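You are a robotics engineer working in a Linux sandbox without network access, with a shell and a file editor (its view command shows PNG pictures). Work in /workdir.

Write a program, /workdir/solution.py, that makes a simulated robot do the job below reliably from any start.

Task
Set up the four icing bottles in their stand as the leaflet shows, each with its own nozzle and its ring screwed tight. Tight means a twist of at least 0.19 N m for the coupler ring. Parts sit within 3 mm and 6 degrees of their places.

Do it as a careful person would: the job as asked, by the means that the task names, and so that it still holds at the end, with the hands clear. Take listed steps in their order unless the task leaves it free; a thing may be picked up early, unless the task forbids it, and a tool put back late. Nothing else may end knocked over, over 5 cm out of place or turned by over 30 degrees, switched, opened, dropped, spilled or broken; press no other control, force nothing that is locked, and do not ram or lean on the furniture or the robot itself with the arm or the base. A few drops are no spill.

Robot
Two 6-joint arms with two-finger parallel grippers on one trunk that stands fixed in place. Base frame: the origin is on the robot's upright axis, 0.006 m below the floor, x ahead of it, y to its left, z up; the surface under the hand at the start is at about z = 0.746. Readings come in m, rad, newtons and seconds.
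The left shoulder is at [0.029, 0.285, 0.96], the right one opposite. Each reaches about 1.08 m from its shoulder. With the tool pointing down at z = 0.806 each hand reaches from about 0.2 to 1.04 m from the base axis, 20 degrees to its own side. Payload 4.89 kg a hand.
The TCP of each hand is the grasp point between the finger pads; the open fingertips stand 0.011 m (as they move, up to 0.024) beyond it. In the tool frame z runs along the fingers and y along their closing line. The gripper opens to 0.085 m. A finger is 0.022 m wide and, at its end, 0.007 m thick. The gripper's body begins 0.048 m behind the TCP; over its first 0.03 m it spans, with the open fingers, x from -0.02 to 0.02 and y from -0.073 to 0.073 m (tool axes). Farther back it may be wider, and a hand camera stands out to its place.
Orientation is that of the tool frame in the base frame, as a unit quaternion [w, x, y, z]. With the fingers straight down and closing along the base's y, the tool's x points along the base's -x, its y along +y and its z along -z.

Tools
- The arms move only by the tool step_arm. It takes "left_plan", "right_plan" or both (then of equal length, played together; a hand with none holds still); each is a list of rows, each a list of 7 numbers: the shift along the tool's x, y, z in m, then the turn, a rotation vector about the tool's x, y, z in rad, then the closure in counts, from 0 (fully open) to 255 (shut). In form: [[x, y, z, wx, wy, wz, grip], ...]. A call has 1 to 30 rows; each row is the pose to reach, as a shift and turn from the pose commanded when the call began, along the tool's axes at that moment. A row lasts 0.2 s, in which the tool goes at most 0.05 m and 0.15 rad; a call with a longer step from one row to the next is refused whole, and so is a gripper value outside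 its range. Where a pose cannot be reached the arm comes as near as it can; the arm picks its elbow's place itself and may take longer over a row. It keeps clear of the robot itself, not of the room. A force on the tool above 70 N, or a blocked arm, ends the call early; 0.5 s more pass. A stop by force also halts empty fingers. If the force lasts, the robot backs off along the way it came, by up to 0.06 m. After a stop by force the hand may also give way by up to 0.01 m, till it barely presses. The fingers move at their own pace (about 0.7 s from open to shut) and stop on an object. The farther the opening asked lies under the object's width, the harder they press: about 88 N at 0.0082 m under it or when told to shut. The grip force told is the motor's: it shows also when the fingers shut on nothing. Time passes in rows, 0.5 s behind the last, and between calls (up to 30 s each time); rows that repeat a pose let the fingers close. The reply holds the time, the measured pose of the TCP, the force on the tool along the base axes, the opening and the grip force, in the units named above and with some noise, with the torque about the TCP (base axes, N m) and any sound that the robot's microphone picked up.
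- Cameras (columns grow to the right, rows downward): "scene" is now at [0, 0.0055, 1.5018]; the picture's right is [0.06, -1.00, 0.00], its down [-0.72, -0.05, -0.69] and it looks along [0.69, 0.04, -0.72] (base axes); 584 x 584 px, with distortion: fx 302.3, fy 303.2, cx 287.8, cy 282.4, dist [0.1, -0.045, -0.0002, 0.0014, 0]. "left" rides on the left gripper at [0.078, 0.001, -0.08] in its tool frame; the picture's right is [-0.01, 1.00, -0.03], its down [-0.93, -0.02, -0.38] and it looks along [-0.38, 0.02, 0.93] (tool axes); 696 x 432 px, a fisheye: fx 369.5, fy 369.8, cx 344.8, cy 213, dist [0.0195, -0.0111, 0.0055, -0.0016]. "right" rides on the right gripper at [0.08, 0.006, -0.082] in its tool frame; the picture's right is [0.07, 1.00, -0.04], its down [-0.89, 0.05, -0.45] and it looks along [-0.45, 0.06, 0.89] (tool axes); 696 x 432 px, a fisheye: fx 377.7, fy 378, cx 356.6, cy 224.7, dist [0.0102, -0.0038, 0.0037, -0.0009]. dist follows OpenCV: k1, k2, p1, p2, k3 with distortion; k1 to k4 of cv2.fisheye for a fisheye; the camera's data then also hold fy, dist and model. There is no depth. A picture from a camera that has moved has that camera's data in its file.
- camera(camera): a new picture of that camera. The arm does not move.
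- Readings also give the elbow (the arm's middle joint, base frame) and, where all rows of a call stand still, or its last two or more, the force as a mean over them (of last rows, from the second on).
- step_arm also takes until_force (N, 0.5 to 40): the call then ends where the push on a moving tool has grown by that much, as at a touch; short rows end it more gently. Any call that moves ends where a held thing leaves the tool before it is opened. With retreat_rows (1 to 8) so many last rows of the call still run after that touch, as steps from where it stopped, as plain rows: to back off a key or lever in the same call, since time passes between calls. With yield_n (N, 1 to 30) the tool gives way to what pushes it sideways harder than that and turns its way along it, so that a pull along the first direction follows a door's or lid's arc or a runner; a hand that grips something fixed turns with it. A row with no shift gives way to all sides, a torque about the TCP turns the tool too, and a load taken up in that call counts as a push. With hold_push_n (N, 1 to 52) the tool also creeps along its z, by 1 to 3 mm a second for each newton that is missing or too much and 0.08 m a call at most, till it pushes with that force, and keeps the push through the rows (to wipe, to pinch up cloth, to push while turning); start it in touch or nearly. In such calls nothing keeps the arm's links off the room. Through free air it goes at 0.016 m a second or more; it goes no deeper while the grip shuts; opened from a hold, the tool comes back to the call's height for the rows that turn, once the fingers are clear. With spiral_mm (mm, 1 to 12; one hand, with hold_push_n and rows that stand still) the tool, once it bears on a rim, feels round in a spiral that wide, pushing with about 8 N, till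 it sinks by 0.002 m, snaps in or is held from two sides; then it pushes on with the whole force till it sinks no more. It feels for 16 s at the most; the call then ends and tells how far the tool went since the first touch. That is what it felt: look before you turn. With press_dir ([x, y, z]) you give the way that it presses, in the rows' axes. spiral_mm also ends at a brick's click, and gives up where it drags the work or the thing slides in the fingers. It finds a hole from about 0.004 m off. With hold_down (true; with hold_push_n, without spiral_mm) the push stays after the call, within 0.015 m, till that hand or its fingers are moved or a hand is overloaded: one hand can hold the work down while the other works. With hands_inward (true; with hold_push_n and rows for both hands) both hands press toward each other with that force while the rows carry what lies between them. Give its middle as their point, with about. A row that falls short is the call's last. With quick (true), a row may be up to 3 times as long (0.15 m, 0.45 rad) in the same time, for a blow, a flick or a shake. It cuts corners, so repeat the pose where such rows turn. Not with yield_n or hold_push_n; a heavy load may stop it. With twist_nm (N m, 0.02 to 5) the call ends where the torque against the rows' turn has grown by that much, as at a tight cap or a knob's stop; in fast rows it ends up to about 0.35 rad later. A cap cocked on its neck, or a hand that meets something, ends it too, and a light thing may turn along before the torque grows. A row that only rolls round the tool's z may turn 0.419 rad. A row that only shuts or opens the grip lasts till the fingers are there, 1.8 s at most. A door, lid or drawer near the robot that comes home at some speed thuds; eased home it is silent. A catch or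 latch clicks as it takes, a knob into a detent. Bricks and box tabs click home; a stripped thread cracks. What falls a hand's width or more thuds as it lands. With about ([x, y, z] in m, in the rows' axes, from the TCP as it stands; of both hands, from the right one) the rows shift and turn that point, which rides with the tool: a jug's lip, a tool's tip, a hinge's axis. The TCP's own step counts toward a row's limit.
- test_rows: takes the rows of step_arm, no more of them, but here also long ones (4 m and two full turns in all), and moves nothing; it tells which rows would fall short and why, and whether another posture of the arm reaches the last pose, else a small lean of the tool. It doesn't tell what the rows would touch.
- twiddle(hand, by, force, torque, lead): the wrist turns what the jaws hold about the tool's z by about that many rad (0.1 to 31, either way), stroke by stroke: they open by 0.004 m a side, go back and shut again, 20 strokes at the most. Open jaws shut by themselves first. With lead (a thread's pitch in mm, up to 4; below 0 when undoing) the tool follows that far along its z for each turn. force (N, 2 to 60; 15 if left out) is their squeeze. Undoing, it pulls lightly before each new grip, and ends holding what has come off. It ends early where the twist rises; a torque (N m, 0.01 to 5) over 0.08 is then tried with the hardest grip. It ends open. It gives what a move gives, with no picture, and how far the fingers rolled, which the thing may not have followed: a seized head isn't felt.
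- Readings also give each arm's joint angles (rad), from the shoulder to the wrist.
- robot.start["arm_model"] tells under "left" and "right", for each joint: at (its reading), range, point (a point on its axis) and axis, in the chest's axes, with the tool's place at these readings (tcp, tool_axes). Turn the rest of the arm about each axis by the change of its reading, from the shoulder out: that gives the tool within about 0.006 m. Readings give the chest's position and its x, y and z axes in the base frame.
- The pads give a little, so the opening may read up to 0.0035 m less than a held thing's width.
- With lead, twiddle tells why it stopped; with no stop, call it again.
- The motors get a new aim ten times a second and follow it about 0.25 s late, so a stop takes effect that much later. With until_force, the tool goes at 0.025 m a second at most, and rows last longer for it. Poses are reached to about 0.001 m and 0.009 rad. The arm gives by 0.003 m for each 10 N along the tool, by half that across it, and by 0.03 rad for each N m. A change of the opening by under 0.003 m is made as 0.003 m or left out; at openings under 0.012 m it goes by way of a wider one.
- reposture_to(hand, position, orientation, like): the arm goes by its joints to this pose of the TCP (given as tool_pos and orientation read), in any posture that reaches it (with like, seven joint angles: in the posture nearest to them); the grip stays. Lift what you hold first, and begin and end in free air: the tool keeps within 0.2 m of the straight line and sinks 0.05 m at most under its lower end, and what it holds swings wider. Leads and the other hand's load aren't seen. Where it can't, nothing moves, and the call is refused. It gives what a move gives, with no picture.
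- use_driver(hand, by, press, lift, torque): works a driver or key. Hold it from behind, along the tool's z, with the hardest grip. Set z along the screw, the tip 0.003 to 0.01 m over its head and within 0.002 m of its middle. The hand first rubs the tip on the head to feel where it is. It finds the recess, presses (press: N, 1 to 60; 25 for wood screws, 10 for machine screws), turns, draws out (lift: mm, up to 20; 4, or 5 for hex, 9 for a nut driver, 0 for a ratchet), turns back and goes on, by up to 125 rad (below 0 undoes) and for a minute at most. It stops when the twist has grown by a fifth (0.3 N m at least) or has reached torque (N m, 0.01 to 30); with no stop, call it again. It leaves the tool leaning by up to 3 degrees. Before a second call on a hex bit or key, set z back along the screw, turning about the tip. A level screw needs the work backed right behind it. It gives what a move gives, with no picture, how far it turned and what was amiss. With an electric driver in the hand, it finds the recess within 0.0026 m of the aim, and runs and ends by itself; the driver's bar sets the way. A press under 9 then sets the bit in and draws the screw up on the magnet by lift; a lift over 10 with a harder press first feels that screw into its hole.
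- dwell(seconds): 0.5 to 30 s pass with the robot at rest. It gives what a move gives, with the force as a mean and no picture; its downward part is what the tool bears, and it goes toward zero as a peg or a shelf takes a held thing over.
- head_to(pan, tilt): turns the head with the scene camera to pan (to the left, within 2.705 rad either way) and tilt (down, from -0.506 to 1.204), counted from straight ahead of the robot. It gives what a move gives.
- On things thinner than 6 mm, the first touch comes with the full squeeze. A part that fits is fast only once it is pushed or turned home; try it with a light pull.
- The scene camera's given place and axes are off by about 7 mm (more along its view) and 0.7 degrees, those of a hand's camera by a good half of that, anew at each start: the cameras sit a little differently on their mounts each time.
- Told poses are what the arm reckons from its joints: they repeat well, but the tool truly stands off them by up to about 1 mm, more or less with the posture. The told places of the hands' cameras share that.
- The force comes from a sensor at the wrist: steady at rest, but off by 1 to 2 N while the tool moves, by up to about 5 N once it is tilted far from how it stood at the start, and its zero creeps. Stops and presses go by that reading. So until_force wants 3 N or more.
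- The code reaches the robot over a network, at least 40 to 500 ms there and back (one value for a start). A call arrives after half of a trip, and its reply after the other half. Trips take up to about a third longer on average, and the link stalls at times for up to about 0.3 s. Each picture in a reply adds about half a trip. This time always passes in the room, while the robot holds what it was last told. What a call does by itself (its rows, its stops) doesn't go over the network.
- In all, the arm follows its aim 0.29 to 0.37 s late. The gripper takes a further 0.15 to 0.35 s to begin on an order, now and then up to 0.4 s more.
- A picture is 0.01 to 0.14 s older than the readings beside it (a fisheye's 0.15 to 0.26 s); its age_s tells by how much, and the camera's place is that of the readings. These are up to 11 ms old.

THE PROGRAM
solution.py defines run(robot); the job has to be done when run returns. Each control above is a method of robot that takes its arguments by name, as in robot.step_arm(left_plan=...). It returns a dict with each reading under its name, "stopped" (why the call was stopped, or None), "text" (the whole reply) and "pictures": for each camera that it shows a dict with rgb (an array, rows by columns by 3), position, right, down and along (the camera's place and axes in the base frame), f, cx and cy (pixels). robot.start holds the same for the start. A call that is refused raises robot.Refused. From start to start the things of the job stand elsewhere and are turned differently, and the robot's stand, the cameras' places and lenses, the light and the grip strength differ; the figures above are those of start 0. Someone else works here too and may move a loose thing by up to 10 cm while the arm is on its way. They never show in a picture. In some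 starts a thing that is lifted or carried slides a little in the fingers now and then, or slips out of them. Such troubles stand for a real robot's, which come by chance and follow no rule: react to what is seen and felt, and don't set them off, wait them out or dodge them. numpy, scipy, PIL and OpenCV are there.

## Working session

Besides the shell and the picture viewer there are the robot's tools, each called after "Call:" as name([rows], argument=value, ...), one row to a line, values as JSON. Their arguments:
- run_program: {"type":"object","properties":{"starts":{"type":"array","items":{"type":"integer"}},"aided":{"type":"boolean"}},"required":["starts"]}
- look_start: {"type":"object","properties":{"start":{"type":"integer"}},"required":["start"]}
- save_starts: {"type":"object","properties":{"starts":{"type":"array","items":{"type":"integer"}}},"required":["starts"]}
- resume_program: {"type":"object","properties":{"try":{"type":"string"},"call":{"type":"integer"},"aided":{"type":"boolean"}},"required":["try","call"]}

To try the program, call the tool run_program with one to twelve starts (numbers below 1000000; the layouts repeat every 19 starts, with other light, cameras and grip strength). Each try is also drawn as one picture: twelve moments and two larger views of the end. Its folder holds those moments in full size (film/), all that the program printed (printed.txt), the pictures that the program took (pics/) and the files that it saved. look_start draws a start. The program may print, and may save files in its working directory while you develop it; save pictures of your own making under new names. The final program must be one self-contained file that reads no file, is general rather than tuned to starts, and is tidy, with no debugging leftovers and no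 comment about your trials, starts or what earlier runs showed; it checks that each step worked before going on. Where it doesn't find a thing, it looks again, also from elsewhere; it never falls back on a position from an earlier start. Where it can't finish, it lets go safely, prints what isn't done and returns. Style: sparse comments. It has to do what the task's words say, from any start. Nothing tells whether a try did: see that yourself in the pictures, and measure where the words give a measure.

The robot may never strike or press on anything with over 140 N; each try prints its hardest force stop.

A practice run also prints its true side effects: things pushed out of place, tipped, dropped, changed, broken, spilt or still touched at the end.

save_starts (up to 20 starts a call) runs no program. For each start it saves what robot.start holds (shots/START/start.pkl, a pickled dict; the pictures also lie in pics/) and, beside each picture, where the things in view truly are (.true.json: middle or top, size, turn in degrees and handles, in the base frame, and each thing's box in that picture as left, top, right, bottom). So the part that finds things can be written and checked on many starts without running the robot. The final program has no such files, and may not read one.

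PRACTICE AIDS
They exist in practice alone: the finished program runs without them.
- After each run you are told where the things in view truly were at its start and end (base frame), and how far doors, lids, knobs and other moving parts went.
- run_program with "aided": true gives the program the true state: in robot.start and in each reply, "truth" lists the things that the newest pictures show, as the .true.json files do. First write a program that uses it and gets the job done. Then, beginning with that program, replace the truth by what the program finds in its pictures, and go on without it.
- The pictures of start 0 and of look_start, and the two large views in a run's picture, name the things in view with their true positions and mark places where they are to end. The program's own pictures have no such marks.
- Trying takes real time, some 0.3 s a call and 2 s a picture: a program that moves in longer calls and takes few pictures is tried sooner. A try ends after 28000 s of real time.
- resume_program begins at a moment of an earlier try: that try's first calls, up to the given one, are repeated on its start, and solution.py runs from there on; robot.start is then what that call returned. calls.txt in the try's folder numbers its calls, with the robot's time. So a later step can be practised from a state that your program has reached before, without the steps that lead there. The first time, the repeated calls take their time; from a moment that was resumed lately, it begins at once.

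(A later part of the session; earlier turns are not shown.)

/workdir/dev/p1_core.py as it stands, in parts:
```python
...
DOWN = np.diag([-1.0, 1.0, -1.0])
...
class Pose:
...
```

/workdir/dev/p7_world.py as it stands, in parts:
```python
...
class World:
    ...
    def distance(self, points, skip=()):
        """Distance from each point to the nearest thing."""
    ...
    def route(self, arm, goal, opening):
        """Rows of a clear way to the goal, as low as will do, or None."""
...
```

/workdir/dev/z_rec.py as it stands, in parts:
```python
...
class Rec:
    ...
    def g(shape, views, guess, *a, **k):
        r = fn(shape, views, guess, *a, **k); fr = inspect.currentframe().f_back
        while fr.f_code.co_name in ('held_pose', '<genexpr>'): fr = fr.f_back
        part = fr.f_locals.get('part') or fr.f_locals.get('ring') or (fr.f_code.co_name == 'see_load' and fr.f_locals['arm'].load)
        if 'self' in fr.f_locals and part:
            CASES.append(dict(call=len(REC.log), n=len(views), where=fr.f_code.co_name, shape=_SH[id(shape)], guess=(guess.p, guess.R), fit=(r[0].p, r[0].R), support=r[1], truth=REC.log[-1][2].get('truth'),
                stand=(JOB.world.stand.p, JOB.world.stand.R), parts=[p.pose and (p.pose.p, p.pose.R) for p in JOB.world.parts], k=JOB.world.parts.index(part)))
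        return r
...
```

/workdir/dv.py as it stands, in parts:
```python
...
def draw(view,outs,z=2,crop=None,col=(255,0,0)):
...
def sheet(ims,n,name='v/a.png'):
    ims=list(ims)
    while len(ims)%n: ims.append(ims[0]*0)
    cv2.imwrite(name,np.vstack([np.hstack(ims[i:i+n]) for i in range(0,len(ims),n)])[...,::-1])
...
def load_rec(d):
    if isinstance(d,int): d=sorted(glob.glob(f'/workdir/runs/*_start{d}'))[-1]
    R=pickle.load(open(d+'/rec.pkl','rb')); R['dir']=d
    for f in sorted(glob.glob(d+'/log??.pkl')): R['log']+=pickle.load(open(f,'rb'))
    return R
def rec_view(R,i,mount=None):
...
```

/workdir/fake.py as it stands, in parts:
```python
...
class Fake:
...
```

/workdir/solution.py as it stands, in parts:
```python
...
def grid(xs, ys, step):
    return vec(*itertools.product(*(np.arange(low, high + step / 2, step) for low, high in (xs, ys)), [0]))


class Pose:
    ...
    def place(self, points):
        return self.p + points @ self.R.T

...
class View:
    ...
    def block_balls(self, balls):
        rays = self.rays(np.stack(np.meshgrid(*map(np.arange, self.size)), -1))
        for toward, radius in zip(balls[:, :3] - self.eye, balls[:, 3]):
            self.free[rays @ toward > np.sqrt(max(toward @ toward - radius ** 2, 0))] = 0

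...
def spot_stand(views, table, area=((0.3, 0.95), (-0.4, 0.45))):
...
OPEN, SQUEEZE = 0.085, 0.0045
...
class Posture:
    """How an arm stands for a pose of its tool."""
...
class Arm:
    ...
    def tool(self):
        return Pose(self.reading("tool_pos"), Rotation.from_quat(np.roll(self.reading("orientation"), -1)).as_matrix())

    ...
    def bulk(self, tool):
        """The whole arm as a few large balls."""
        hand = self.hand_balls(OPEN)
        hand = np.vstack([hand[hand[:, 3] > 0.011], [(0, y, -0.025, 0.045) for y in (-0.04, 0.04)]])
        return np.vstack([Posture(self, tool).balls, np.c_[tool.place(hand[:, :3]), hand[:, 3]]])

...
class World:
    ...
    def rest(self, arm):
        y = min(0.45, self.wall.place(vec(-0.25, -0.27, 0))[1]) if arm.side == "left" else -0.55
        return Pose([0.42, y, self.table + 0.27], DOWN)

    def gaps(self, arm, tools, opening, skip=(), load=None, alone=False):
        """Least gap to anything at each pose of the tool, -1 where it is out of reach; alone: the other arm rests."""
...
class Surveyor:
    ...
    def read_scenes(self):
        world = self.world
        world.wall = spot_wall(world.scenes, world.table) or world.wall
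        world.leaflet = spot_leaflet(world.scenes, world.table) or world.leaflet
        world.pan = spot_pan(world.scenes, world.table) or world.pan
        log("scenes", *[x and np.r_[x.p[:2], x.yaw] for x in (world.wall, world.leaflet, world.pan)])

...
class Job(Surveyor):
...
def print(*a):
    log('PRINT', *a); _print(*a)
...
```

Call:
run_program(starts=[300003,999999,4567,1001,20,24,31,32,34,7,21,16], aided=true)

```text
start 300003: the program ran to its end; ended at 1248 s after 372 calls; force stops 0; side effects: none; picture: runs/024_start300003/film.png
truly, at the start (base frame, m): bottle stand middle [0.651, 0.037, 0.767], turned 23.0 degrees; blue icing bottle middle [0.864, 0.298, 0.811], turned -3.0 degrees; green icing bottle middle [0.812, 0.417, 0.811], turned 114.0 degrees; pink icing bottle middle [0.698, 0.357, 0.811], turned 149.0 degrees; yellow icing bottle middle [0.531, 0.398, 0.807], turned -179.0 degrees; round icing nozzle middle [0.879, -0.19, 0.772], turned -122.0 degrees; star icing nozzle middle [0.759, -0.165, 0.781], turned -176.0 degrees; petal icing nozzle middle [0.641, -0.166, 0.783], turned -139.0 degrees; drop icing nozzle middle [0.824, -0.268, 0.779], turned -82.0 degrees; coupler ring middle [0.686, -0.359, 0.759], turned -116.0 degrees; coupler ring middle [0.626, -0.34, 0.759], turned 172.0 degrees; coupler ring middle [0.558, -0.263, 0.755], turned -110.0 degrees; coupler ring middle [0.538, -0.325, 0.755], turned 88.0 degrees; nozzle pan middle [0.745, -0.27, 0.758], turned -95.0 degrees; bottle pan middle [0.766, 0.333, 0.754], turned -74.0 degrees; sprinkles jar middle [0.608, -0.734, 0.781], turned -124.0 degrees
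truly, at the end (base frame, m): bottle stand middle [0.651, 0.037, 0.767], turned 23.0 degrees; blue icing bottle middle [0.549, 0.007, 0.819], turned -70.0 degrees; green icing bottle middle [0.614, 0.035, 0.819], turned -160.0 degrees; pink icing bottle middle [0.678, 0.063, 0.819], turned 111.0 degrees; yellow icing bottle middle [0.742, 0.09, 0.819], turned 111.0 degrees; round icing nozzle middle [0.55, 0.007, 0.89], turned -96.0 degrees; star icing nozzle middle [0.614, 0.035, 0.889], turned -160.0 degrees; petal icing nozzle middle [0.678, 0.062, 0.891], turned -125.0 degrees; drop icing nozzle middle [0.742, 0.09, 0.887], turned -66.0 degrees; coupler ring middle [0.614, 0.035, 0.865], turned -85.0 degrees; coupler ring middle [0.742, 0.09, 0.865], turned -154.0 degrees; coupler ring middle [0.678, 0.063, 0.865], turned -83.0 degrees; coupler ring middle [0.549, 0.007, 0.865], turned 132.0 degrees; sprinkles jar middle [0.608, -0.734, 0.781], turned -124.0 degrees; bottle pan middle [0.766, 0.333, 0.754], turned -74.0 degrees
All four bottles are set up.

start 999999: the program ran to its end; ended at 1174 s after 365 calls; force stops 0; side effects: none; picture: runs/024_start999999/film.png
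truly, at the start (base frame, m): bottle stand middle [0.687, 0.107, 0.769], turned -9.0 degrees; blue icing bottle middle [0.689, 0.407, 0.813], turned -68.0 degrees; green icing bottle middle [0.871, 0.499, 0.813], turned -67.0 degrees; pink icing bottle middle [0.715, 0.463, 0.813], turned -121.0 degrees; yellow icing bottle middle [0.543, 0.298, 0.809], turned 78.0 degrees; round icing nozzle middle [0.896, -0.144, 0.784], turned 156.0 degrees; star icing nozzle middle [0.842, -0.224, 0.783], turned -35.0 degrees; petal icing nozzle middle [0.797, -0.325, 0.762], turned 170.0 degrees; drop icing nozzle middle [0.925, -0.188, 0.771], turned 157.0 degrees; coupler ring middle [0.725, -0.24, 0.771], turned -13.0 degrees; coupler ring middle [0.694, -0.14, 0.771], turned -88.0 degrees; coupler ring middle [0.655, -0.229, 0.771], turned -115.0 degrees; coupler ring middle [0.732, -0.312, 0.761], turned 131.0 degrees; nozzle pan middle [0.81, -0.237, 0.761], turned -93.0 degrees; bottle pan middle [0.751, 0.438, 0.756], turned -86.0 degrees
truly, at the end (base frame, m): bottle stand middle [0.686, 0.108, 0.769], turned -8.0 degrees; blue icing bottle middle [0.584, 0.136, 0.821], turned -102.0 degrees; green icing bottle middle [0.653, 0.126, 0.821], turned -12.0 degrees; pink icing bottle middle [0.722, 0.116, 0.821], turned -102.0 degrees; yellow icing bottle middle [0.791, 0.105, 0.821], turned 79.0 degrees; round icing nozzle middle [0.584, 0.136, 0.892], turned 166.0 degrees; star icing nozzle middle [0.653, 0.126, 0.891], turned -19.0 degrees; petal icing nozzle middle [0.722, 0.116, 0.893], turned 2.0 degrees; drop icing nozzle middle [0.791, 0.105, 0.889], turned 176.0 degrees; coupler ring middle [0.653, 0.126, 0.868], turned 14.0 degrees; coupler ring middle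 [0.722, 0.116, 0.868], turned -80.0 degrees; coupler ring middle [0.584, 0.136, 0.868], turned -140.0 degrees; coupler ring middle [0.791, 0.105, 0.868], turned -163.0 degrees; bottle pan middle [0.751, 0.438, 0.756], turned -86.0 degrees
All four bottles are set up.

start 4567: the program ran to its end; ended at 1198 s after 353 calls; force stops 0; side effects: none; picture: runs/024_start4567/film.png
truly, at the start (base frame, m): bottle stand middle [0.619, 0.081, 0.761], turned 8.0 degrees; blue icing bottle middle [0.848, 0.3, 0.805], turned -102.0 degrees; green icing bottle middle [0.577, 0.485, 0.801], turned -8.0 degrees; pink icing bottle middle [0.738, 0.375, 0.805], turned -139.0 degrees; yellow icing bottle middle [0.438, 0.329, 0.801], turned 66.0 degrees; round icing nozzle middle [0.679, -0.15, 0.776], turned -151.0 degrees; star icing nozzle middle [0.8, -0.201, 0.765], turned 99.0 degrees; petal icing nozzle middle [0.761, -0.119, 0.75], turned 161.0 degrees; drop icing nozzle middle [0.663, -0.347, 0.763], turned 96.0 degrees; coupler ring middle [0.476, -0.118, 0.749], turned 138.0 degrees; coupler ring middle [0.477, -0.212, 0.749], turned -100.0 degrees; coupler ring middle [0.553, -0.189, 0.763], turned 87.0 degrees; coupler ring middle [0.536, -0.315, 0.761], turned -176.0 degrees; nozzle pan middle [0.661, -0.261, 0.752], turned -96.0 degrees; bottle pan middle [0.756, 0.389, 0.748], turned -100.0 degrees
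truly, at the end (base frame, m): bottle stand middle [0.619, 0.081, 0.761], turned 8.0 degrees; blue icing bottle middle [0.513, 0.079, 0.813], turned -84.0 degrees; green icing bottle middle [0.583, 0.089, 0.813], turned -85.0 degrees; pink icing bottle middle [0.652, 0.099, 0.813], turned -175.0 degrees; yellow icing bottle middle [0.721, 0.109, 0.813], turned 5.0 degrees; round icing nozzle middle [0.513, 0.079, 0.884], turned -144.0 degrees; star icing nozzle middle [0.583, 0.089, 0.883], turned 106.0 degrees; petal icing nozzle middle [0.652, 0.099, 0.885], turned 19.0 degrees; drop icing nozzle middle [0.722, 0.11, 0.881], turned 119.0 degrees; coupler ring middle [0.652, 0.099, 0.859], turned 157.0 degrees; coupler ring middle [0.721, 0.109, 0.859], turned -59.0 degrees; coupler ring middle [0.513, 0.079, 0.859], turned 110.0 degrees; coupler ring middle [0.583, 0.089, 0.859], turned -149.0 degrees; sprinkles jar middle [0.464, -0.714, 0.775], turned -90.0 degrees; label feeder middle [0.601, -0.727, 0.778], turned -91.0 degrees; sugar pearl jar middle [0.502, -0.847, 0.775], turned -145.0 degrees
All four bottles are set up.

start 1001: the program ran to its end; ended at 1223 s after 391 calls; force stops 0; side effects: none; picture: runs/024_start1001/film.png
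truly, at the start (base frame, m): bottle stand middle [0.558, 0.073, 0.76], turned 2.0 degrees; blue icing bottle middle [0.685, 0.267, 0.804], turned -66.0 degrees; green icing bottle middle [0.616, 0.405, 0.804], turned -57.0 degrees; pink icing bottle middle [0.769, 0.358, 0.804], turned -113.0 degrees; yellow icing bottle middle [0.615, 0.27, 0.804], turned -56.0 degrees; round icing nozzle middle [0.783, -0.376, 0.752], turned 174.0 degrees; star icing nozzle middle [0.733, -0.235, 0.774], turned -116.0 degrees; petal icing nozzle middle [0.843, -0.334, 0.766], turned -74.0 degrees; drop icing nozzle middle [0.826, -0.191, 0.754], turned 93.0 degrees; coupler ring middle [0.619, -0.224, 0.762], turned 88.0 degrees; coupler ring middle [0.522, -0.334, 0.748], turned -43.0 degrees; coupler ring middle [0.568, -0.228, 0.762], turned 91.0 degrees; coupler ring middle [0.621, -0.392, 0.752], turned 172.0 degrees; bottle pan middle [0.671, 0.353, 0.747], turned -89.0 degrees; nozzle pan middle [0.713, -0.295, 0.752], turned -82.0 degrees; leaflet middle [0.989, 0.005, 0.873], turned -88.0 degrees
truly, at the end (base frame, m): bottle stand middle [0.558, 0.073, 0.76], turned 2.0 degrees; blue icing bottle middle [0.453, 0.082, 0.812], turned -91.0 degrees; green icing bottle middle [0.523, 0.084, 0.812], turned -1.0 degrees; pink icing bottle middle [0.593, 0.087, 0.812], turned -91.0 degrees; yellow icing bottle middle [0.663, 0.09, 0.812], turned -91.0 degrees; round icing nozzle middle [0.454, 0.081, 0.883], turned 14.0 degrees; star icing nozzle middle [0.523, 0.085, 0.882], turned -84.0 degrees; petal icing nozzle middle [0.593, 0.087, 0.884], turned -40.0 degrees; drop icing nozzle middle [0.663, 0.089, 0.88], turned -168.0 degrees; coupler ring middle [0.523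, 0.084, 0.859], turned 110.0 degrees; coupler ring middle [0.593, 0.087, 0.859], turned -9.0 degrees; coupler ring middle [0.453, 0.082, 0.859], turned 125.0 degrees; coupler ring middle [0.663, 0.09, 0.859], turned -154.0 degrees; bottle pan middle [0.671, 0.353, 0.747], turned -89.0 degrees; candle box middle [0.537, -0.901, 0.761], turned -70.0 degrees
Trying again: the gold nozzle is no longer where it was.
All four bottles are set up.

start 20: the program ran to its end; ended at 1211 s after 361 calls; force stops 0; side effects: none; picture: runs/024_start20/film.png
truly, at the start (base frame, m): bottle stand middle [0.673, 0.167, 0.763], turned 139.0 degrees; blue icing bottle middle [0.662, 0.457, 0.807], turned 32.0 degrees; green icing bottle middle [0.477, 0.331, 0.803], turned 119.0 degrees; pink icing bottle middle [0.672, 0.374, 0.807], turned -160.0 degrees; yellow icing bottle middle [0.732, 0.484, 0.807], turned 134.0 degrees; round icing nozzle middle [0.969, -0.18, 0.768], turned 38.0 degrees; star icing nozzle middle [0.962, -0.024, 0.767], turned -12.0 degrees; petal icing nozzle middle [0.88, -0.174, 0.779], turned -170.0 degrees; drop icing nozzle middle [0.881, 0.018, 0.761], turned -111.0 degrees; coupler ring middle [0.794, -0.251, 0.762], turned -91.0 degrees; coupler ring middle [0.762, -0.133, 0.765], turned 92.0 degrees; coupler ring middle [0.715, -0.068, 0.765], turned 30.0 degrees; coupler ring middle [0.625, -0.165, 0.751], turned -3.0 degrees; nozzle pan middle [0.836, -0.139, 0.754], turned -81.0 degrees; bottle pan middle [0.703, 0.468, 0.75], turned -81.0 degrees
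truly, at the end (base frame, m): bottle stand middle [0.673, 0.167, 0.763], turned 139.0 degrees; blue icing bottle middle [0.744, 0.088, 0.815], turned -44.0 degrees; green icing bottle middle [0.691, 0.134, 0.815], turned 136.0 degrees; pink icing bottle middle [0.638, 0.18, 0.815], turned 137.0 degrees; yellow icing bottle middle [0.585, 0.226, 0.815], turned 136.0 degrees; round icing nozzle middle [0.744, 0.088, 0.886], turned 56.0 degrees; star icing nozzle middle [0.69, 0.134, 0.885], turned -7.0 degrees; petal icing nozzle middle [0.637, 0.18, 0.887], turned -158.0 degrees; drop icing nozzle middle [0.585, 0.226, 0.883], turned -86.0 degrees; coupler ring middle [0.585, 0.226, 0.861], turned -49.0 degrees; coupler ring middle [0.744, 0.088, 0.861], turned 105.0 degrees; coupler ring middle [0.638, 0.18, 0.861], turned 57.0 degrees; coupler ring middle [0.691, 0.134, 0.861], turned 24.0 degrees; bottle pan middle [0.703, 0.468, 0.75], turned -81.0 degrees
All four bottles are set up.

start 24: the program ran to its end; ended at 1143 s after 355 calls; force stops 0; side effects: none; picture: runs/024_start24/film.png
truly, at the start (base frame, m): bottle stand middle [0.519, 0.07, 0.762], turned -67.0 degrees; blue icing bottle middle [0.567, 0.463, 0.806], turned 152.0 degrees; green icing bottle middle [0.699, 0.379, 0.806], turned -3.0 degrees; pink icing bottle middle [0.641, 0.414, 0.806], turned 48.0 degrees; yellow icing bottle middle [0.538, 0.402, 0.806], turned 154.0 degrees; round icing nozzle middle [0.661, -0.139, 0.777], turned 144.0 degrees; star icing nozzle middle [0.747, -0.145, 0.766], turned 23.0 degrees; petal icing nozzle middle [0.692, -0.19, 0.778], turned 6.0 degrees; drop icing nozzle middle [0.6, -0.165, 0.774], turned 48.0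 degrees; coupler ring middle [0.578, -0.359, 0.759], turned 107.0 degrees; coupler ring middle [0.42, -0.223, 0.75], turned 10.0 degrees; coupler ring middle [0.547, -0.292, 0.764], turned 75.0 degrees; coupler ring middle [0.456, -0.322, 0.75], turned -43.0 degrees; bottle pan middle [0.628, 0.387, 0.749], turned -96.0 degrees; nozzle pan middle [0.648, -0.239, 0.754], turned -73.0 degrees; leaflet middle [0.936, 0.066, 0.875], turned -90.0 degrees
truly, at the end (base frame, m): bottle stand middle [0.519, 0.07, 0.762], turned -67.0 degrees; blue icing bottle middle [0.49, 0.172, 0.814], turned -160.0 degrees; green icing bottle middle [0.517, 0.107, 0.814], turned -71.0 degrees; pink icing bottle middle [0.544, 0.043, 0.814], turned 20.0 degrees; yellow icing bottle middle [0.571, -0.022, 0.814], turned 110.0 degrees; round icing nozzle middle [0.491, 0.172, 0.885], turned 165.0 degrees; star icing nozzle middle [0.517, 0.108, 0.884], turned 23.0 degrees; petal icing nozzle middle [0.544, 0.043, 0.886], turned 16.0 degrees; drop icing nozzle middle [0.571, -0.021, 0.882], turned 48.0 degrees; coupler ring middle [0.49, 0.172, 0.86], turned 138.0 degrees; coupler ring middle [0.544, 0.043, 0.86], turned 33.0 degrees; coupler ring middle [0.571, -0.022, 0.86], turned 95.0 degrees; coupler ring middle [0.517, 0.107, 0.86], turned -6.0 degrees; bottle pan middle [0.628, 0.387, 0.749], turned -96.0 degrees; sprinkles jar middle [0.532, -0.767, 0.777], turned -114.0 degrees; candle box middle [0.418, -0.867, 0.754], turned -100.0 degrees
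All four bottles are set up.

start 31: the program ran to its end; ended at 1162 s after 377 calls; force stops 0; side effects: none; picture: runs/024_start31/film.png
truly, at the start (base frame, m): bottle stand middle [0.651, 0.037, 0.767], turned 23.0 degrees; blue icing bottle middle [0.864, 0.298, 0.811], turned -3.0 degrees; green icing bottle middle [0.812, 0.417, 0.811], turned 114.0 degrees; pink icing bottle middle [0.698, 0.357, 0.811], turned 149.0 degrees; yellow icing bottle middle [0.531, 0.398, 0.807], turned -179.0 degrees; round icing nozzle middle [0.879, -0.19, 0.772], turned -122.0 degrees; star icing nozzle middle [0.759, -0.165, 0.781], turned -176.0 degrees; petal icing nozzle middle [0.641, -0.166, 0.783], turned -139.0 degrees; drop icing nozzle middle [0.824, -0.268, 0.779], turned -82.0 degrees; coupler ring middle [0.686, -0.359, 0.759], turned -116.0 degrees; coupler ring middle [0.626, -0.34, 0.759], turned 172.0 degrees; coupler ring middle [0.558, -0.263, 0.755], turned -110.0 degrees; coupler ring middle [0.538, -0.325, 0.755], turned 88.0 degrees; nozzle pan middle [0.745, -0.27, 0.758], turned -95.0 degrees; bottle pan middle [0.766, 0.333, 0.754], turned -74.0 degrees
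truly, at the end (base frame, m): bottle stand middle [0.651, 0.037, 0.767], turned 23.0 degrees; blue icing bottle middle [0.549, 0.007, 0.819], turned -70.0 degrees; green icing bottle middle [0.614, 0.035, 0.819], turned -160.0 degrees; pink icing bottle middle [0.678, 0.063, 0.819], turned 110.0 degrees; yellow icing bottle middle [0.742, 0.09, 0.819], turned 110.0 degrees; round icing nozzle middle [0.549, 0.007, 0.89], turned -96.0 degrees; star icing nozzle middle [0.614, 0.035, 0.889], turned -160.0 degrees; petal icing nozzle middle [0.678, 0.063, 0.891], turned -131.0 degrees; drop icing nozzle middle [0.742, 0.09, 0.887], turned -68.0 degrees; coupler ring middle [0.549, 0.007, 0.865], turned -142.0 degrees; coupler ring middle [0.678, 0.063, 0.865], turned -158.0 degrees; coupler ring middle [0.614, 0.035, 0.865], turned -101.0 degrees; coupler ring middle [0.742, 0.09, 0.865], turned 120.0 degrees; sprinkles jar middle [0.608, -0.734, 0.781], turned -124.0 degrees; bottle pan middle [0.766, 0.333, 0.754], turned -74.0 degrees
All four bottles are set up.

start 32: the program ran to its end; ended at 1 s after 1 calls; force stops 0; side effects: none; picture: runs/024_start32/film.png
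truly, at the start (base frame, m): bottle stand middle [0.558, 0.072, 0.76], turned 2.0 degrees; blue icing bottle middle [0.685, 0.267, 0.804], turned -66.0 degrees; green icing bottle middle [0.616, 0.405, 0.804], turned -57.0 degrees; pink icing bottle middle [0.769, 0.358, 0.804], turned -113.0 degrees; yellow icing bottle middle [0.615, 0.269, 0.804], turned -56.0 degrees; round icing nozzle middle [0.783, -0.376, 0.752], turned 173.0 degrees; star icing nozzle middle [0.733, -0.236, 0.774], turned -116.0 degrees; petal icing nozzle middle [0.843, -0.335, 0.766], turned -74.0 degrees; drop icing nozzle middle [0.826, -0.191, 0.754], turned 95.0 degrees; coupler ring middle [0.619, -0.224, 0.762], turned 88.0 degrees; coupler ring middle [0.522, -0.334, 0.748], turned -43.0 degrees; coupler ring middle [0.567, -0.228, 0.762], turned 91.0 degrees; coupler ring middle [0.621, -0.392, 0.752], turned 172.0 degrees; nozzle pan middle [0.713, -0.295, 0.752], turned -82.0 degrees; bottle pan middle [0.671, 0.352, 0.747], turned -89.0 degrees
truly, at the end (base frame, m): bottle stand middle [0.558, 0.072, 0.76], turned 2.0 degrees; blue icing bottle middle [0.685, 0.267, 0.804], turned -66.0 degrees; green icing bottle middle [0.616, 0.405, 0.804], turned -57.0 degrees; pink icing bottle middle [0.769, 0.358, 0.804], turned -113.0 degrees; yellow icing bottle middle [0.615, 0.269, 0.804], turned -56.0 degrees; round icing nozzle middle [0.783, -0.376, 0.752], turned 173.0 degrees; star icing nozzle middle [0.733, -0.236, 0.774], turned -116.0 degrees; petal icing nozzle middle [0.843, -0.335, 0.766], turned -74.0 degrees; drop icing nozzle middle [0.826, -0.191, 0.754], turned 95.0 degrees; coupler ring middle [0.619, -0.224, 0.762], turned 88.0 degrees; coupler ring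 middle [0.522, -0.334, 0.748], turned -43.0 degrees; coupler ring middle [0.567, -0.228, 0.762], turned 91.0 degrees; coupler ring middle [0.621, -0.392, 0.752], turned 172.0 degrees; nozzle pan middle [0.713, -0.295, 0.752], turned -82.0 degrees; bottle pan middle [0.671, 0.352, 0.747], turned -89.0 degrees
Stopping: the left hand did not arrive: there is no clear way.
Not done: the blue bottle is not in its place; the green bottle is not in its place; the pink bottle is not in its place; the yellow bottle is not in its place; the silver nozzle is not in its place; the gold nozzle is not in its place; the black nozzle is not in its place; the red nozzle is not in its place; the ring of the blue bottle is not tight; the ring of the green bottle is not tight; the ring of the pink bottle is not tight; the ring of the yellow bottle is not tight.

start 34: the program ran to its end; ended at 1165 s after 363 calls; force stops 0; side effects: none; picture: runs/024_start34/film.png
truly, at the start (base frame, m): bottle stand middle [0.724, 0.056, 0.766], turned -177.0 degrees; blue icing bottle middle [0.787, 0.466, 0.81], turned 147.0 degrees; green icing bottle middle [0.844, 0.35, 0.81], turned -106.0 degrees; pink icing bottle middle [0.638, 0.358, 0.81], turned 130.0 degrees; yellow icing bottle middle [0.701, 0.335, 0.81], turned 127.0 degrees; round icing nozzle middle [0.958, -0.205, 0.771], turned -78.0 degrees; star icing nozzle middle [0.936, -0.151, 0.77], turned 33.0 degrees; petal icing nozzle middle [0.857, -0.083, 0.755], turned -12.0 degrees; drop icing nozzle middle [0.966, -0.308, 0.768], turned -13.0 degrees; coupler ring middle [0.612, -0.172, 0.754], turned 15.0 degrees; coupler ring middle [0.677, -0.232, 0.768], turned -48.0 degrees; coupler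 ring middle [0.725, -0.2, 0.768], turned -28.0 degrees; coupler ring middle [0.673, -0.347, 0.768], turned -54.0 degrees; bottle pan middle [0.75, 0.409, 0.753], turned -76.0 degrees; nozzle pan middle [0.821, -0.238, 0.758], turned -87.0 degrees
truly, at the end (base frame, m): bottle stand middle [0.724, 0.056, 0.766], turned -177.0 degrees; blue icing bottle middle [0.83, 0.048, 0.818], turned 90.0 degrees; green icing bottle middle [0.76, 0.045, 0.818], turned -91.0 degrees; pink icing bottle middle [0.69, 0.041, 0.818], turned 179.0 degrees; yellow icing bottle middle [0.62, 0.037, 0.818], turned 90.0 degrees; round icing nozzle middle [0.83, 0.048, 0.889], turned -56.0 degrees; star icing nozzle middle [0.76, 0.045, 0.888], turned 40.0 degrees; petal icing nozzle middle [0.69, 0.041, 0.89], turned 14.0 degrees; drop icing nozzle middle [0.62, 0.038, 0.886], turned 12.0 degrees; coupler ring middle [0.76, 0.045, 0.864], turned 29.0 degrees; coupler ring middle [0.69, 0.041, 0.864], turned -33.0 degrees; coupler ring middle [0.83, 0.048, 0.864], turned -15.0 degrees; coupler ring middle [0.62, 0.037, 0.864], turned -48.0 degrees; sprinkles jar middle [0.728, -0.679, 0.781], turned -103.0 degrees; bottle pan middle [0.75, 0.409, 0.753], turned -76.0 degrees
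All four bottles are set up.

start 7: the program ran to its end; ended at 1225 s after 361 calls; force stops 0; side effects: none; picture: runs/024_start7/film.png
truly, at the start (base frame, m): bottle stand middle [0.619, 0.081, 0.761], turned 8.0 degrees; blue icing bottle middle [0.848, 0.3, 0.805], turned -102.0 degrees; green icing bottle middle [0.577, 0.485, 0.801], turned -8.0 degrees; pink icing bottle middle [0.738, 0.375, 0.805], turned -139.0 degrees; yellow icing bottle middle [0.438, 0.329, 0.801], turned 66.0 degrees; round icing nozzle middle [0.679, -0.15, 0.776], turned -151.0 degrees; star icing nozzle middle [0.8, -0.201, 0.765], turned 99.0 degrees; petal icing nozzle middle [0.756, -0.109, 0.75], turned 170.0 degrees; drop icing nozzle middle [0.663, -0.347, 0.763], turned 96.0 degrees; coupler ring middle [0.476, -0.118, 0.749], turned 138.0 degrees; coupler ring middle [0.477, -0.212, 0.749], turned -100.0 degrees; coupler ring middle [0.553, -0.189, 0.763], turned 87.0 degrees; coupler ring middle [0.536, -0.315, 0.761], turned -176.0 degrees; nozzle pan middle [0.661, -0.261, 0.752], turned -96.0 degrees; bottle pan middle [0.756, 0.389, 0.748], turned -100.0 degrees
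truly, at the end (base frame, m): bottle stand middle [0.619, 0.081, 0.761], turned 8.0 degrees; blue icing bottle middle [0.513, 0.079, 0.813], turned -175.0 degrees; green icing bottle middle [0.583, 0.089, 0.813], turned -85.0 degrees; pink icing bottle middle [0.652, 0.099, 0.813], turned -175.0 degrees; yellow icing bottle middle [0.721, 0.109, 0.813], turned 5.0 degrees; round icing nozzle middle [0.514, 0.079, 0.884], turned -142.0 degrees; star icing nozzle middle [0.583, 0.089, 0.883], turned 111.0 degrees; petal icing nozzle middle [0.652, 0.099, 0.885], turned -10.0 degrees; drop icing nozzle middle [0.722, 0.109, 0.881], turned 113.0 degrees; coupler ring middle [0.652, 0.099, 0.859], turned 158.0 degrees; coupler ring middle [0.583, 0.089, 0.859], turned -58.0 degrees; coupler ring middle [0.513, 0.079, 0.859], turned 95.0 degrees; coupler ring middle [0.721, 0.109, 0.859], turned -177.0 degrees; sprinkles jar middle [0.464, -0.714, 0.775], turned -90.0 degrees; label feeder middle [0.601, -0.727, 0.778], turned -91.0 degrees; sugar pearl jar middle [0.502, -0.847, 0.775], turned -145.0 degrees
All four bottles are set up.

start 21: the program ran to its end; ended at 1186 s after 359 calls; force stops 0; side effects: none; picture: runs/024_start21/film.png
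truly, at the start (base frame, m): bottle stand middle [0.575, -0.025, 0.755], turned -70.0 degrees; blue icing bottle middle [0.727, 0.238, 0.799], turned 169.0 degrees; green icing bottle middle [0.561, 0.213, 0.795], turned -118.0 degrees; pink icing bottle middle [0.883, 0.348, 0.799], turned -56.0 degrees; yellow icing bottle middle [0.846, 0.213, 0.799], turned 127.0 degrees; round icing nozzle middle [0.796, -0.428, 0.747], turned 144.0 degrees; star icing nozzle middle [0.639, -0.447, 0.753], turned 0.0 degrees; petal icing nozzle middle [0.722, -0.438, 0.748], turned 34.0 degrees; drop icing nozzle middle [0.796, -0.355, 0.757], turned 98.0 degrees; coupler ring middle [0.559, -0.457, 0.755], turned -169.0 degrees; coupler ring middle [0.54, -0.326, 0.757], turned 3.0 degrees; coupler ring middle [0.542, -0.261, 0.757], turned 82.0 degrees; coupler ring middle [0.474, -0.335, 0.743], turned -164.0 degrees; bottle pan middle [0.789, 0.267, 0.742], turned -84.0 degrees; nozzle pan middle [0.687, -0.354, 0.747], turned -92.0 degrees; leaflet middle [1.027, -0.073, 0.868], turned -97.0 degrees
truly, at the end (base frame, m): bottle stand middle [0.575, -0.027, 0.755], turned -69.0 degrees; blue icing bottle middle [0.551, 0.076, 0.807], turned 107.0 degrees; green icing bottle middle [0.575, 0.01, 0.807], turned -163.0 degrees; pink icing bottle middle [0.6, -0.056, 0.807], turned -73.0 degrees; yellow icing bottle middle [0.624, -0.121, 0.807], turned 107.0 degrees; round icing nozzle middle [0.551, 0.076, 0.878], turned -138.0 degrees; star icing nozzle middle [0.575, 0.01, 0.877], turned 135.0 degrees; petal icing nozzle middle [0.6, -0.055, 0.879], turned -118.0 degrees; drop icing nozzle middle [0.624, -0.121, 0.875], turned 114.0 degrees; coupler ring middle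 [0.6, -0.056, 0.853], turned -149.0 degrees; coupler ring middle [0.551, 0.076, 0.853], turned 44.0 degrees; coupler ring middle [0.575, 0.01, 0.853], turned 105.0 degrees; coupler ring middle [0.624, -0.121, 0.853], turned -147.0 degrees; sprinkles jar middle [0.534, -0.852, 0.77], turned -49.0 degrees; nozzle pan middle [0.687, -0.354, 0.747], turned -92.0 degrees
All four bottles are set up.

start 16: the program ran to its end; ended at 1148 s after 352 calls; force stops 0; side effects: none; picture: runs/024_start16/film.png
truly, at the start (base frame, m): bottle stand middle [0.575, -0.053, 0.761], turned 29.0 degrees; blue icing bottle middle [0.766, 0.258, 0.805], turned -13.0 degrees; green icing bottle middle [0.608, 0.396, 0.805], turned 0.0 degrees; pink icing bottle middle [0.617, 0.317, 0.805], turned 10.0 degrees; yellow icing bottle middle [0.719, 0.418, 0.805], turned 17.0 degrees; round icing nozzle middle [0.836, -0.374, 0.766], turned 70.0 degrees; star icing nozzle middle [0.685, -0.258, 0.775], turned 38.0 degrees; petal icing nozzle middle [0.829, -0.263, 0.767], turned 29.0 degrees; drop icing nozzle middle [0.751, -0.42, 0.763], turned -163.0 degrees; coupler ring middle [0.492, -0.313, 0.749], turned -164.0 degrees; coupler ring middle [0.542, -0.268, 0.763], turned -52.0 degrees; coupler ring middle [0.577, -0.448, 0.763], turned -8.0 degrees; coupler ring middle [0.674, -0.441, 0.76], turned -97.0 degrees; nozzle pan middle [0.712, -0.33, 0.753], turned -82.0 degrees; bottle pan middle [0.73, 0.34, 0.748], turned -106.0 degrees; sprinkles jar middle [0.563, -0.733, 0.776], turned -89.0 degrees
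truly, at the end (base frame, m): bottle stand middle [0.575, -0.053, 0.761], turned 29.0 degrees; blue icing bottle middle [0.477, -0.093, 0.813], turned -64.0 degrees; green icing bottle middle [0.538, -0.059, 0.813], turned -64.0 degrees; pink icing bottle middle [0.599, -0.025, 0.813], turned -64.0 degrees; yellow icing bottle middle [0.66, 0.009, 0.813], turned 116.0 degrees; round icing nozzle middle [0.477, -0.093, 0.884], turned 95.0 degrees; star icing nozzle middle [0.538, -0.059, 0.883], turned 74.0 degrees; petal icing nozzle middle [0.599, -0.025, 0.885], turned 46.0 degrees; drop icing nozzle middle [0.66, 0.01, 0.881], turned -132.0 degrees; coupler ring middle [0.66, 0.009, 0.859], turned -140.0 degrees; coupler ring middle [0.599, -0.025, 0.859], turned -36.0 degrees; coupler ring middle [0.538, -0.059, 0.859], turned 32.0 degrees; coupler ring middle [0.477, -0.093, 0.859], turned -68.0 degrees; sprinkles jar middle [0.563, -0.733, 0.776], turned -89.0 degrees; bottle pan middle [0.73, 0.34, 0.748], turned -106.0 degrees; candle box middle [0.471, -0.901, 0.781], turned -13.0 degrees
All four bottles are set up.
```

```bash
cd /workdir && cp solution.py v/good024.py; cat runs/024_start32/log.txt | cut -c1-200; grep scenes runs/024_start1001/log.txt; cat t13.py; python3 - <<'E'
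from dv import *
R=load_rec('runs/024_start32'); v=rec_view(R,0)
class Rb: start=R['start']
j=Job(Rb); w=j.world
v.block_balls(np.vstack([arm.bulk(arm.tool) for arm in j.arms]) + (0, 0, 0, 0.005))
w.scenes=[v]; j.read_scenes(); w.stand=spot_stand(w.scenes,w.table)
print(j.left.tool.p,j.right.tool.p,w.rest(j.left).p, Posture(j.left,j.left.tool).angles,w.gaps(j.left,[j.left.tool,w.rest(j.left)],OPEN))
im=draw(v,[w.wall.place(grid((-.35,.3),(0,0),.02)),w.wall.place(grid((-.35,.3),(-1.2,-1.2),.02)),w.leaflet.place(grid((0,0),(-.21,.21),.02))])
im=(im*(0.6+.4*cv2.resize(v.free,None,fx=2,fy=2))[...,None]).astype(np.uint8)
sheet([im],1)
E
```

```text
[1] scenes [0.7    0.588  0.0524] [ 0.8974 -0.013   0.0349] [ 0.7 -0.3 -1.4]
[1] PRINT Stopping: the left hand did not arrive: there is no clear way.
[1] PRINT Not done: the blue bottle is not in its place; the green bottle is not in its place; the pink bottle is not in its place; the yellow bottle is not in its place; the silver nozzle is not in i
[1] cpu 3 wall 4
[1] scenes [0.7    0.628  0.0873] [0.8963 0.019  0.0349] [ 0.7 -0.3 -1.4]
[4] scenes [0.7    0.632  0.0698] [0.8963 0.019  0.0349] [ 0.7 -0.3 -1.4]
[15] scenes [0.7    0.604  0.0524] [0.8929 0.0029 0.0349] [ 0.7 -0.3 -1.4]
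# motion planning of get_bearings with the kinematic stand-in
from fake import *
import dv
dv.log=lambda *a:None
for n in map(int,sys.argv[1:]):
    t0=time.time()
    f=Fake(pickle.load(open(f'shots/{n}/start.pkl','rb'))); j=Job(f); w=j.world
    out=[]
    try:
        j.look_around()
        for arm in j.arms: j.park(arm)
        tour=j.tour
        def t(arm,tools):
            v=tour(arm,tools); out.append(f'{arm.side[0]}{len(v)}/{len(tools)}'); return []
        j.tour=t
        j.circle(j.right,w.stand.p,.26,5)
        j.survey(w.pan, (-0.17, 0.13), (-0.23, 0.16), (Ring, Nozzle), 4)
        j.circle(j.left,w.stand.p,.26,5)
        j.survey(w.wall, (-0.39, 0.21), (-0.49, -0.07), (Bottle,), 3)
    except Stuck as e: out.append(str(e))
    print(n,*out,'%.0fs cpu %.0f'%(f.rows*.2,time.time()-t0),flush=True)
scenes [0.7    0.588  0.0524] [ 0.8974 -0.013   0.0349] [ 0.7188 -0.3064 -1.3963]
[0.5838 0.1863 1.0751] [ 0.6772 -0.3766  1.0297] [0.42   0.3053 1.012 ] [-0.1838  0.002  -0.0004  0.1838] [0.0258 0.0093]
```

View /workdir/v/a.png

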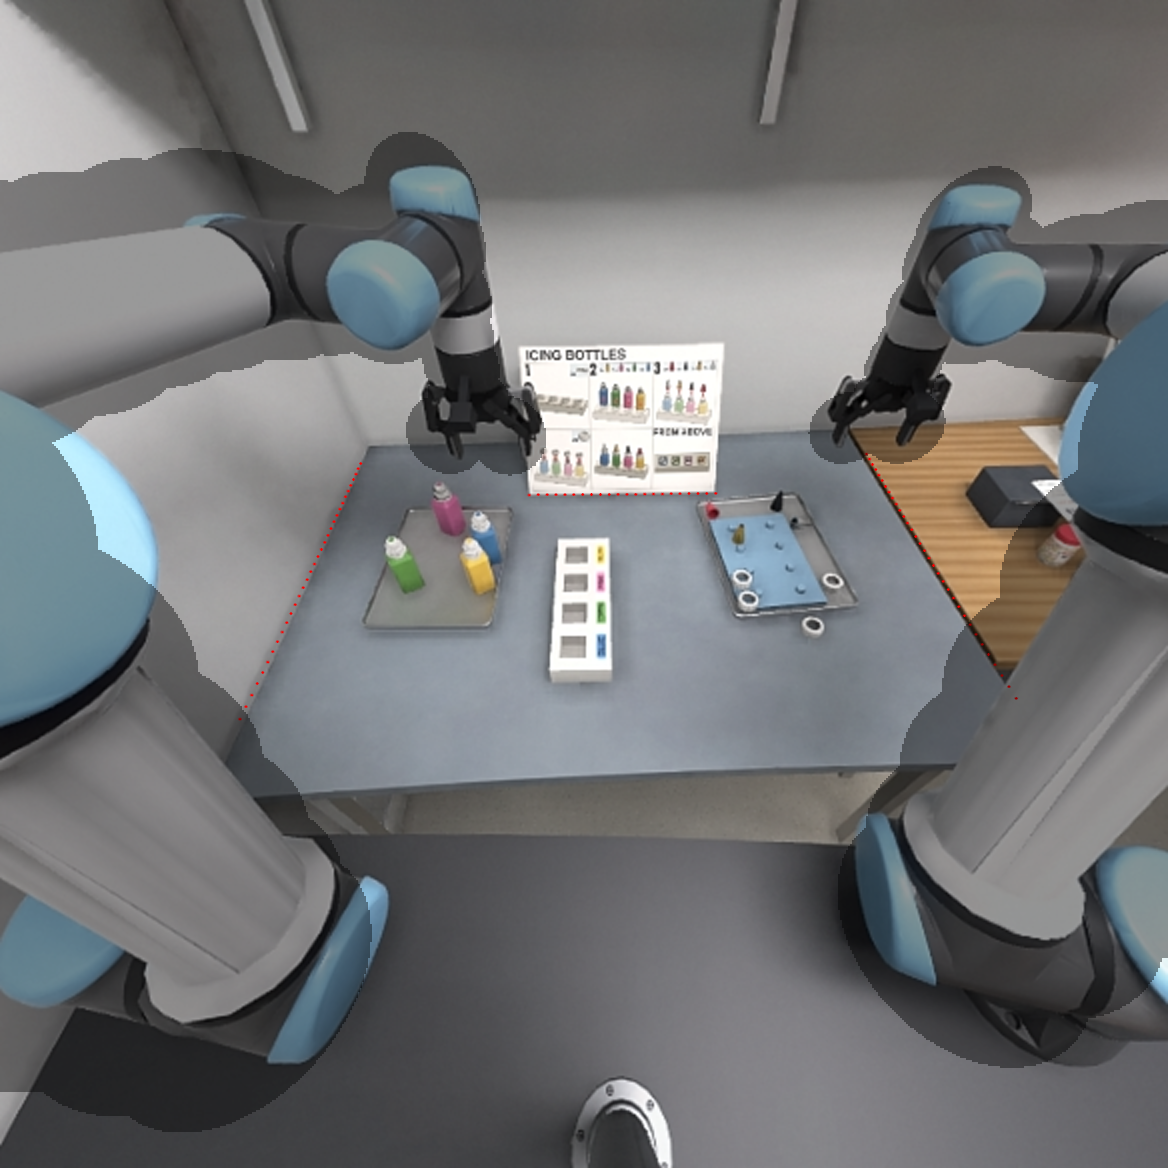

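```bash
cd /workdir && cat > t22.py <<'E'
from fake import *
import dv
dv.log=lambda *a:None
f=Fake(pickle.load(open('shots/32/start.pkl','rb'))); j=Job(f); w=j.world
R=load_rec('runs/024_start32'); v=rec_view(R,0)
v.block_balls(np.vstack([arm.bulk(arm.tool) for arm in j.arms]) + (0, 0, 0, 0.005))
w.scenes=[v]; j.read_scenes(); w.stand=spot_stand(w.scenes,w.table)
a=j.left; g=w.rest(a); print(a.base)
for s in np.linspace(0,1,9):
    t=Pose(a.tool.p+s*(g.p-a.tool.p),DOWN); P=Posture(a,t); d=w.distance(P.balls[:,:3])-P.balls[:,3]-.01
    print(t.p,w.gaps(a,[t],OPEN),d.argmin(),d.min().round(4),P.excess,P.balls[d.argmin()])
for y in (.3,.25,.2,.15): print(y,w.gaps(a,[Pose([.42,y,g.p[2]],DOWN)],OPEN))
print(Posture(a,a.tool).excess, w.route(a,g,OPEN) is not None)
E
python3 t22.py; sed -n 1,60p fake.py
```

```text
[0.0599 0.4201 0.9598]
[0.5838 0.1863 1.0751] [0.0257] 12 0.0257 [0. 0. 0. 0. 0. 0.] [0.1294 0.4072 1.3789 0.08  ]
[0.5633 0.2012 1.0672] [0.0193] 12 0.0193 [0. 0. 0. 0. 0. 0.] [0.1065 0.4124 1.3822 0.08  ]
[0.5428 0.216  1.0593] [0.0137] 12 0.0137 [0. 0. 0. 0. 0. 0.] [0.0834 0.4168 1.3841 0.08  ]
[0.5224 0.2309 1.0514] [0.0092] 12 0.0092 [0. 0. 0. 0. 0. 0.] [0.0601 0.4201 1.3848 0.08  ]
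[0.5019 0.2458 1.0435] [0.0058] 12 0.0058 [0. 0. 0. 0. 0. 0.] [0.0364 0.4222 1.3841 0.08  ]
[0.4814 0.2607 1.0357] [0.0039] 12 0.0039 [0. 0. 0. 0. 0. 0.] [0.0124 0.4229 1.3821 0.08  ]
[0.4609 0.2755 1.0278] [0.0035] 12 0.0035 [0. 0. 0. 0. 0. 0.] [-0.0119  0.422   1.3787  0.08  ]
[0.4405 0.2904 1.0199] [0.0052] 12 0.0052 [0. 0. 0. 0. 0. 0.] [-0.0367  0.419   1.3737  0.08  ]
[0.42   0.3053 1.012 ] [0.0093] 12 0.0093 [0. 0. 0. 0. 0. 0.] [-0.0619  0.4135  1.3669  0.08  ]
0.3 [0.0075]
0.25 [-0.0056]
0.2 [-0.0104]
0.15 [-0.0064]
[0. 0. 0. 0. 0. 0.] False
# kinematic stand-in for the robot, to test planning without the simulator
from dv import *
import time,sys
class Fake:
    class Refused(Exception): pass
    def __init__(s,start):
        s.start=start; s.st=dict(s.start); s.rows=0
    def step_arm(s,**kw):
        for h in ('left','right'):
            if h+'_plan' in kw:
                rows=np.array(kw[h+'_plan']); s.rows+=len(rows)+3
                prev=np.zeros(7)
                for r in rows:
                    assert norm(r[:3]-prev[:3])<=0.05 and norm(rotvec(turn(prev[3:6]).T@turn(r[3:6])))<=0.15,(r,prev)
                    prev=r
                P=Pose(s.st[h+'_tool_pos'],Rotation.from_quat(np.roll(s.st[h+'_orientation'],-1)).as_matrix())@Pose(r[:3],turn(r[3:6]))
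                s.st[h+'_tool_pos']=P.p; s.st[h+'_orientation']=np.roll(Rotation.from_matrix(P.R).as_quat(),1)
                s.st[h+'_grip_width']=np.interp(-r[6],-np.array((255, 230, 200, 160, 120, 80, 40, 0)),(0, 0.0083, 0.0182, 0.0323, 0.0452, 0.0584, 0.0723, 0.085))
        return dict(s.st,stopped=None)
    def camera(s,camera): return dict(pictures=s.start['pictures'])
def make(n):
    W=pickle.load(open(f'v/world{n}.pkl','rb'))
    f=Fake(W['start']); j=Job(f); w=j.world
    for k,v in W['w'].items(): setattr(w,k,Pose(*v))
    w.scenes=[View(W['start']['pictures']['scene'],np.zeros(6))]
    w.table=w.stand.p[2]-.04; w.unknown_below=0.; w.doubt=.02
    for a in j.arms: a.mount[:]=W['mounts'][a.side]; a.check_load=lambda:None
    for p,q in zip(w.parts,W['parts']):
        p.pose=Pose(*q); p.known=True
        if p.pose.tilt>2.4: p.pose=turned_in_place(p.shape,p.pose,turn([np.pi,0,0]))
    return f,j,w
def beta(plan): return np.degrees(np.arctan2(-plan.grasp.axis[0], -plan.grasp.axis[2]))
if __name__=='__main__':
  for n in (DATA[int(sys.argv[1])::2] if len(sys.argv)==2 else map(int,sys.argv[2:])):
    f,j,w=make(n); out=f'{n} (L{n%19}):'; t0=time.time(); tp=0
    for part in w.parts:
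      try:
        for hop in range(3):
            seat=j.seat_of(part); step = 90 if isinstance(part, Bottle) else 15
            t1=time.time()
            plan = plan_move(w, part, [seat.spun(a) for a in np.radians(np.arange(0, 360, step))], j.busy)
            direct=plan is not None
            plan=plan or plan_relay(w,part,j.busy); tp+=time.time()-t1
            if plan is None: out+=f' {part.tint}:NONE'; break
            out+=' %s%s[t%.0f b%.0f c%.1f%s]'%(plan.arm.side[0],'' if direct else 'RELAY',np.degrees(part.pose.tilt),beta(plan),plan.cost,' z%.0f'%(1e3*plan.grasp.place(vec(0,0,.024))[2]) if abs(beta(plan))<50 else ' d%.1f'%(1e3*abs(plan.grasp.place(vec(0,0,.0243))[0])))
            arm=j.busy=plan.arm; j.park(j.other(arm)); part.pose=part.pose.spun(plan.spin); arm.asked=plan.opening
            tool=part.pose@plan.grasp
            j.go(arm,tool.backed(part.hover)); arm.line(tool); arm.grip(plan.width); arm.load,arm.held=part,plan.grasp.inverse()
            arm.line(tool.shifted(.03*UP))
            above = plan.goal.shifted(part.clearing * UP) @ arm.held.inverse()
            j.go(arm,above); plan_landing(w,arm); arm.line(plan.goal@plan.grasp); j.release(arm)
            if direct: part.seated=True; break
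        if isinstance(part,Ring):
            plan=plan_turning(w,part,j.busy)
            out+='T:NONE' if plan is None else 'T%s%.1f'%(plan.arm.side[0],plan.cost)
            if plan:
                arm=j.busy=plan.arm; j.park(j.other(arm)); arm.asked=plan.opening
                j.go(arm,(part.pose.spun(plan.spin) @ plan.grasp).backed(RETREAT)); t=arm.tool; arm.roll_to(t.spun(Posture(arm,t).roll+2.7)); arm.roll_to(t)
      except Stuck as e: out+=f' STUCK({e})'; part.pose=j.seat_of(part); j.left.load=j.right.load=None
    print(out,'motion %.0fs cpu %.0f plan %.0f'%(f.rows*.2,time.time()-t0,tp),flush=True)
```

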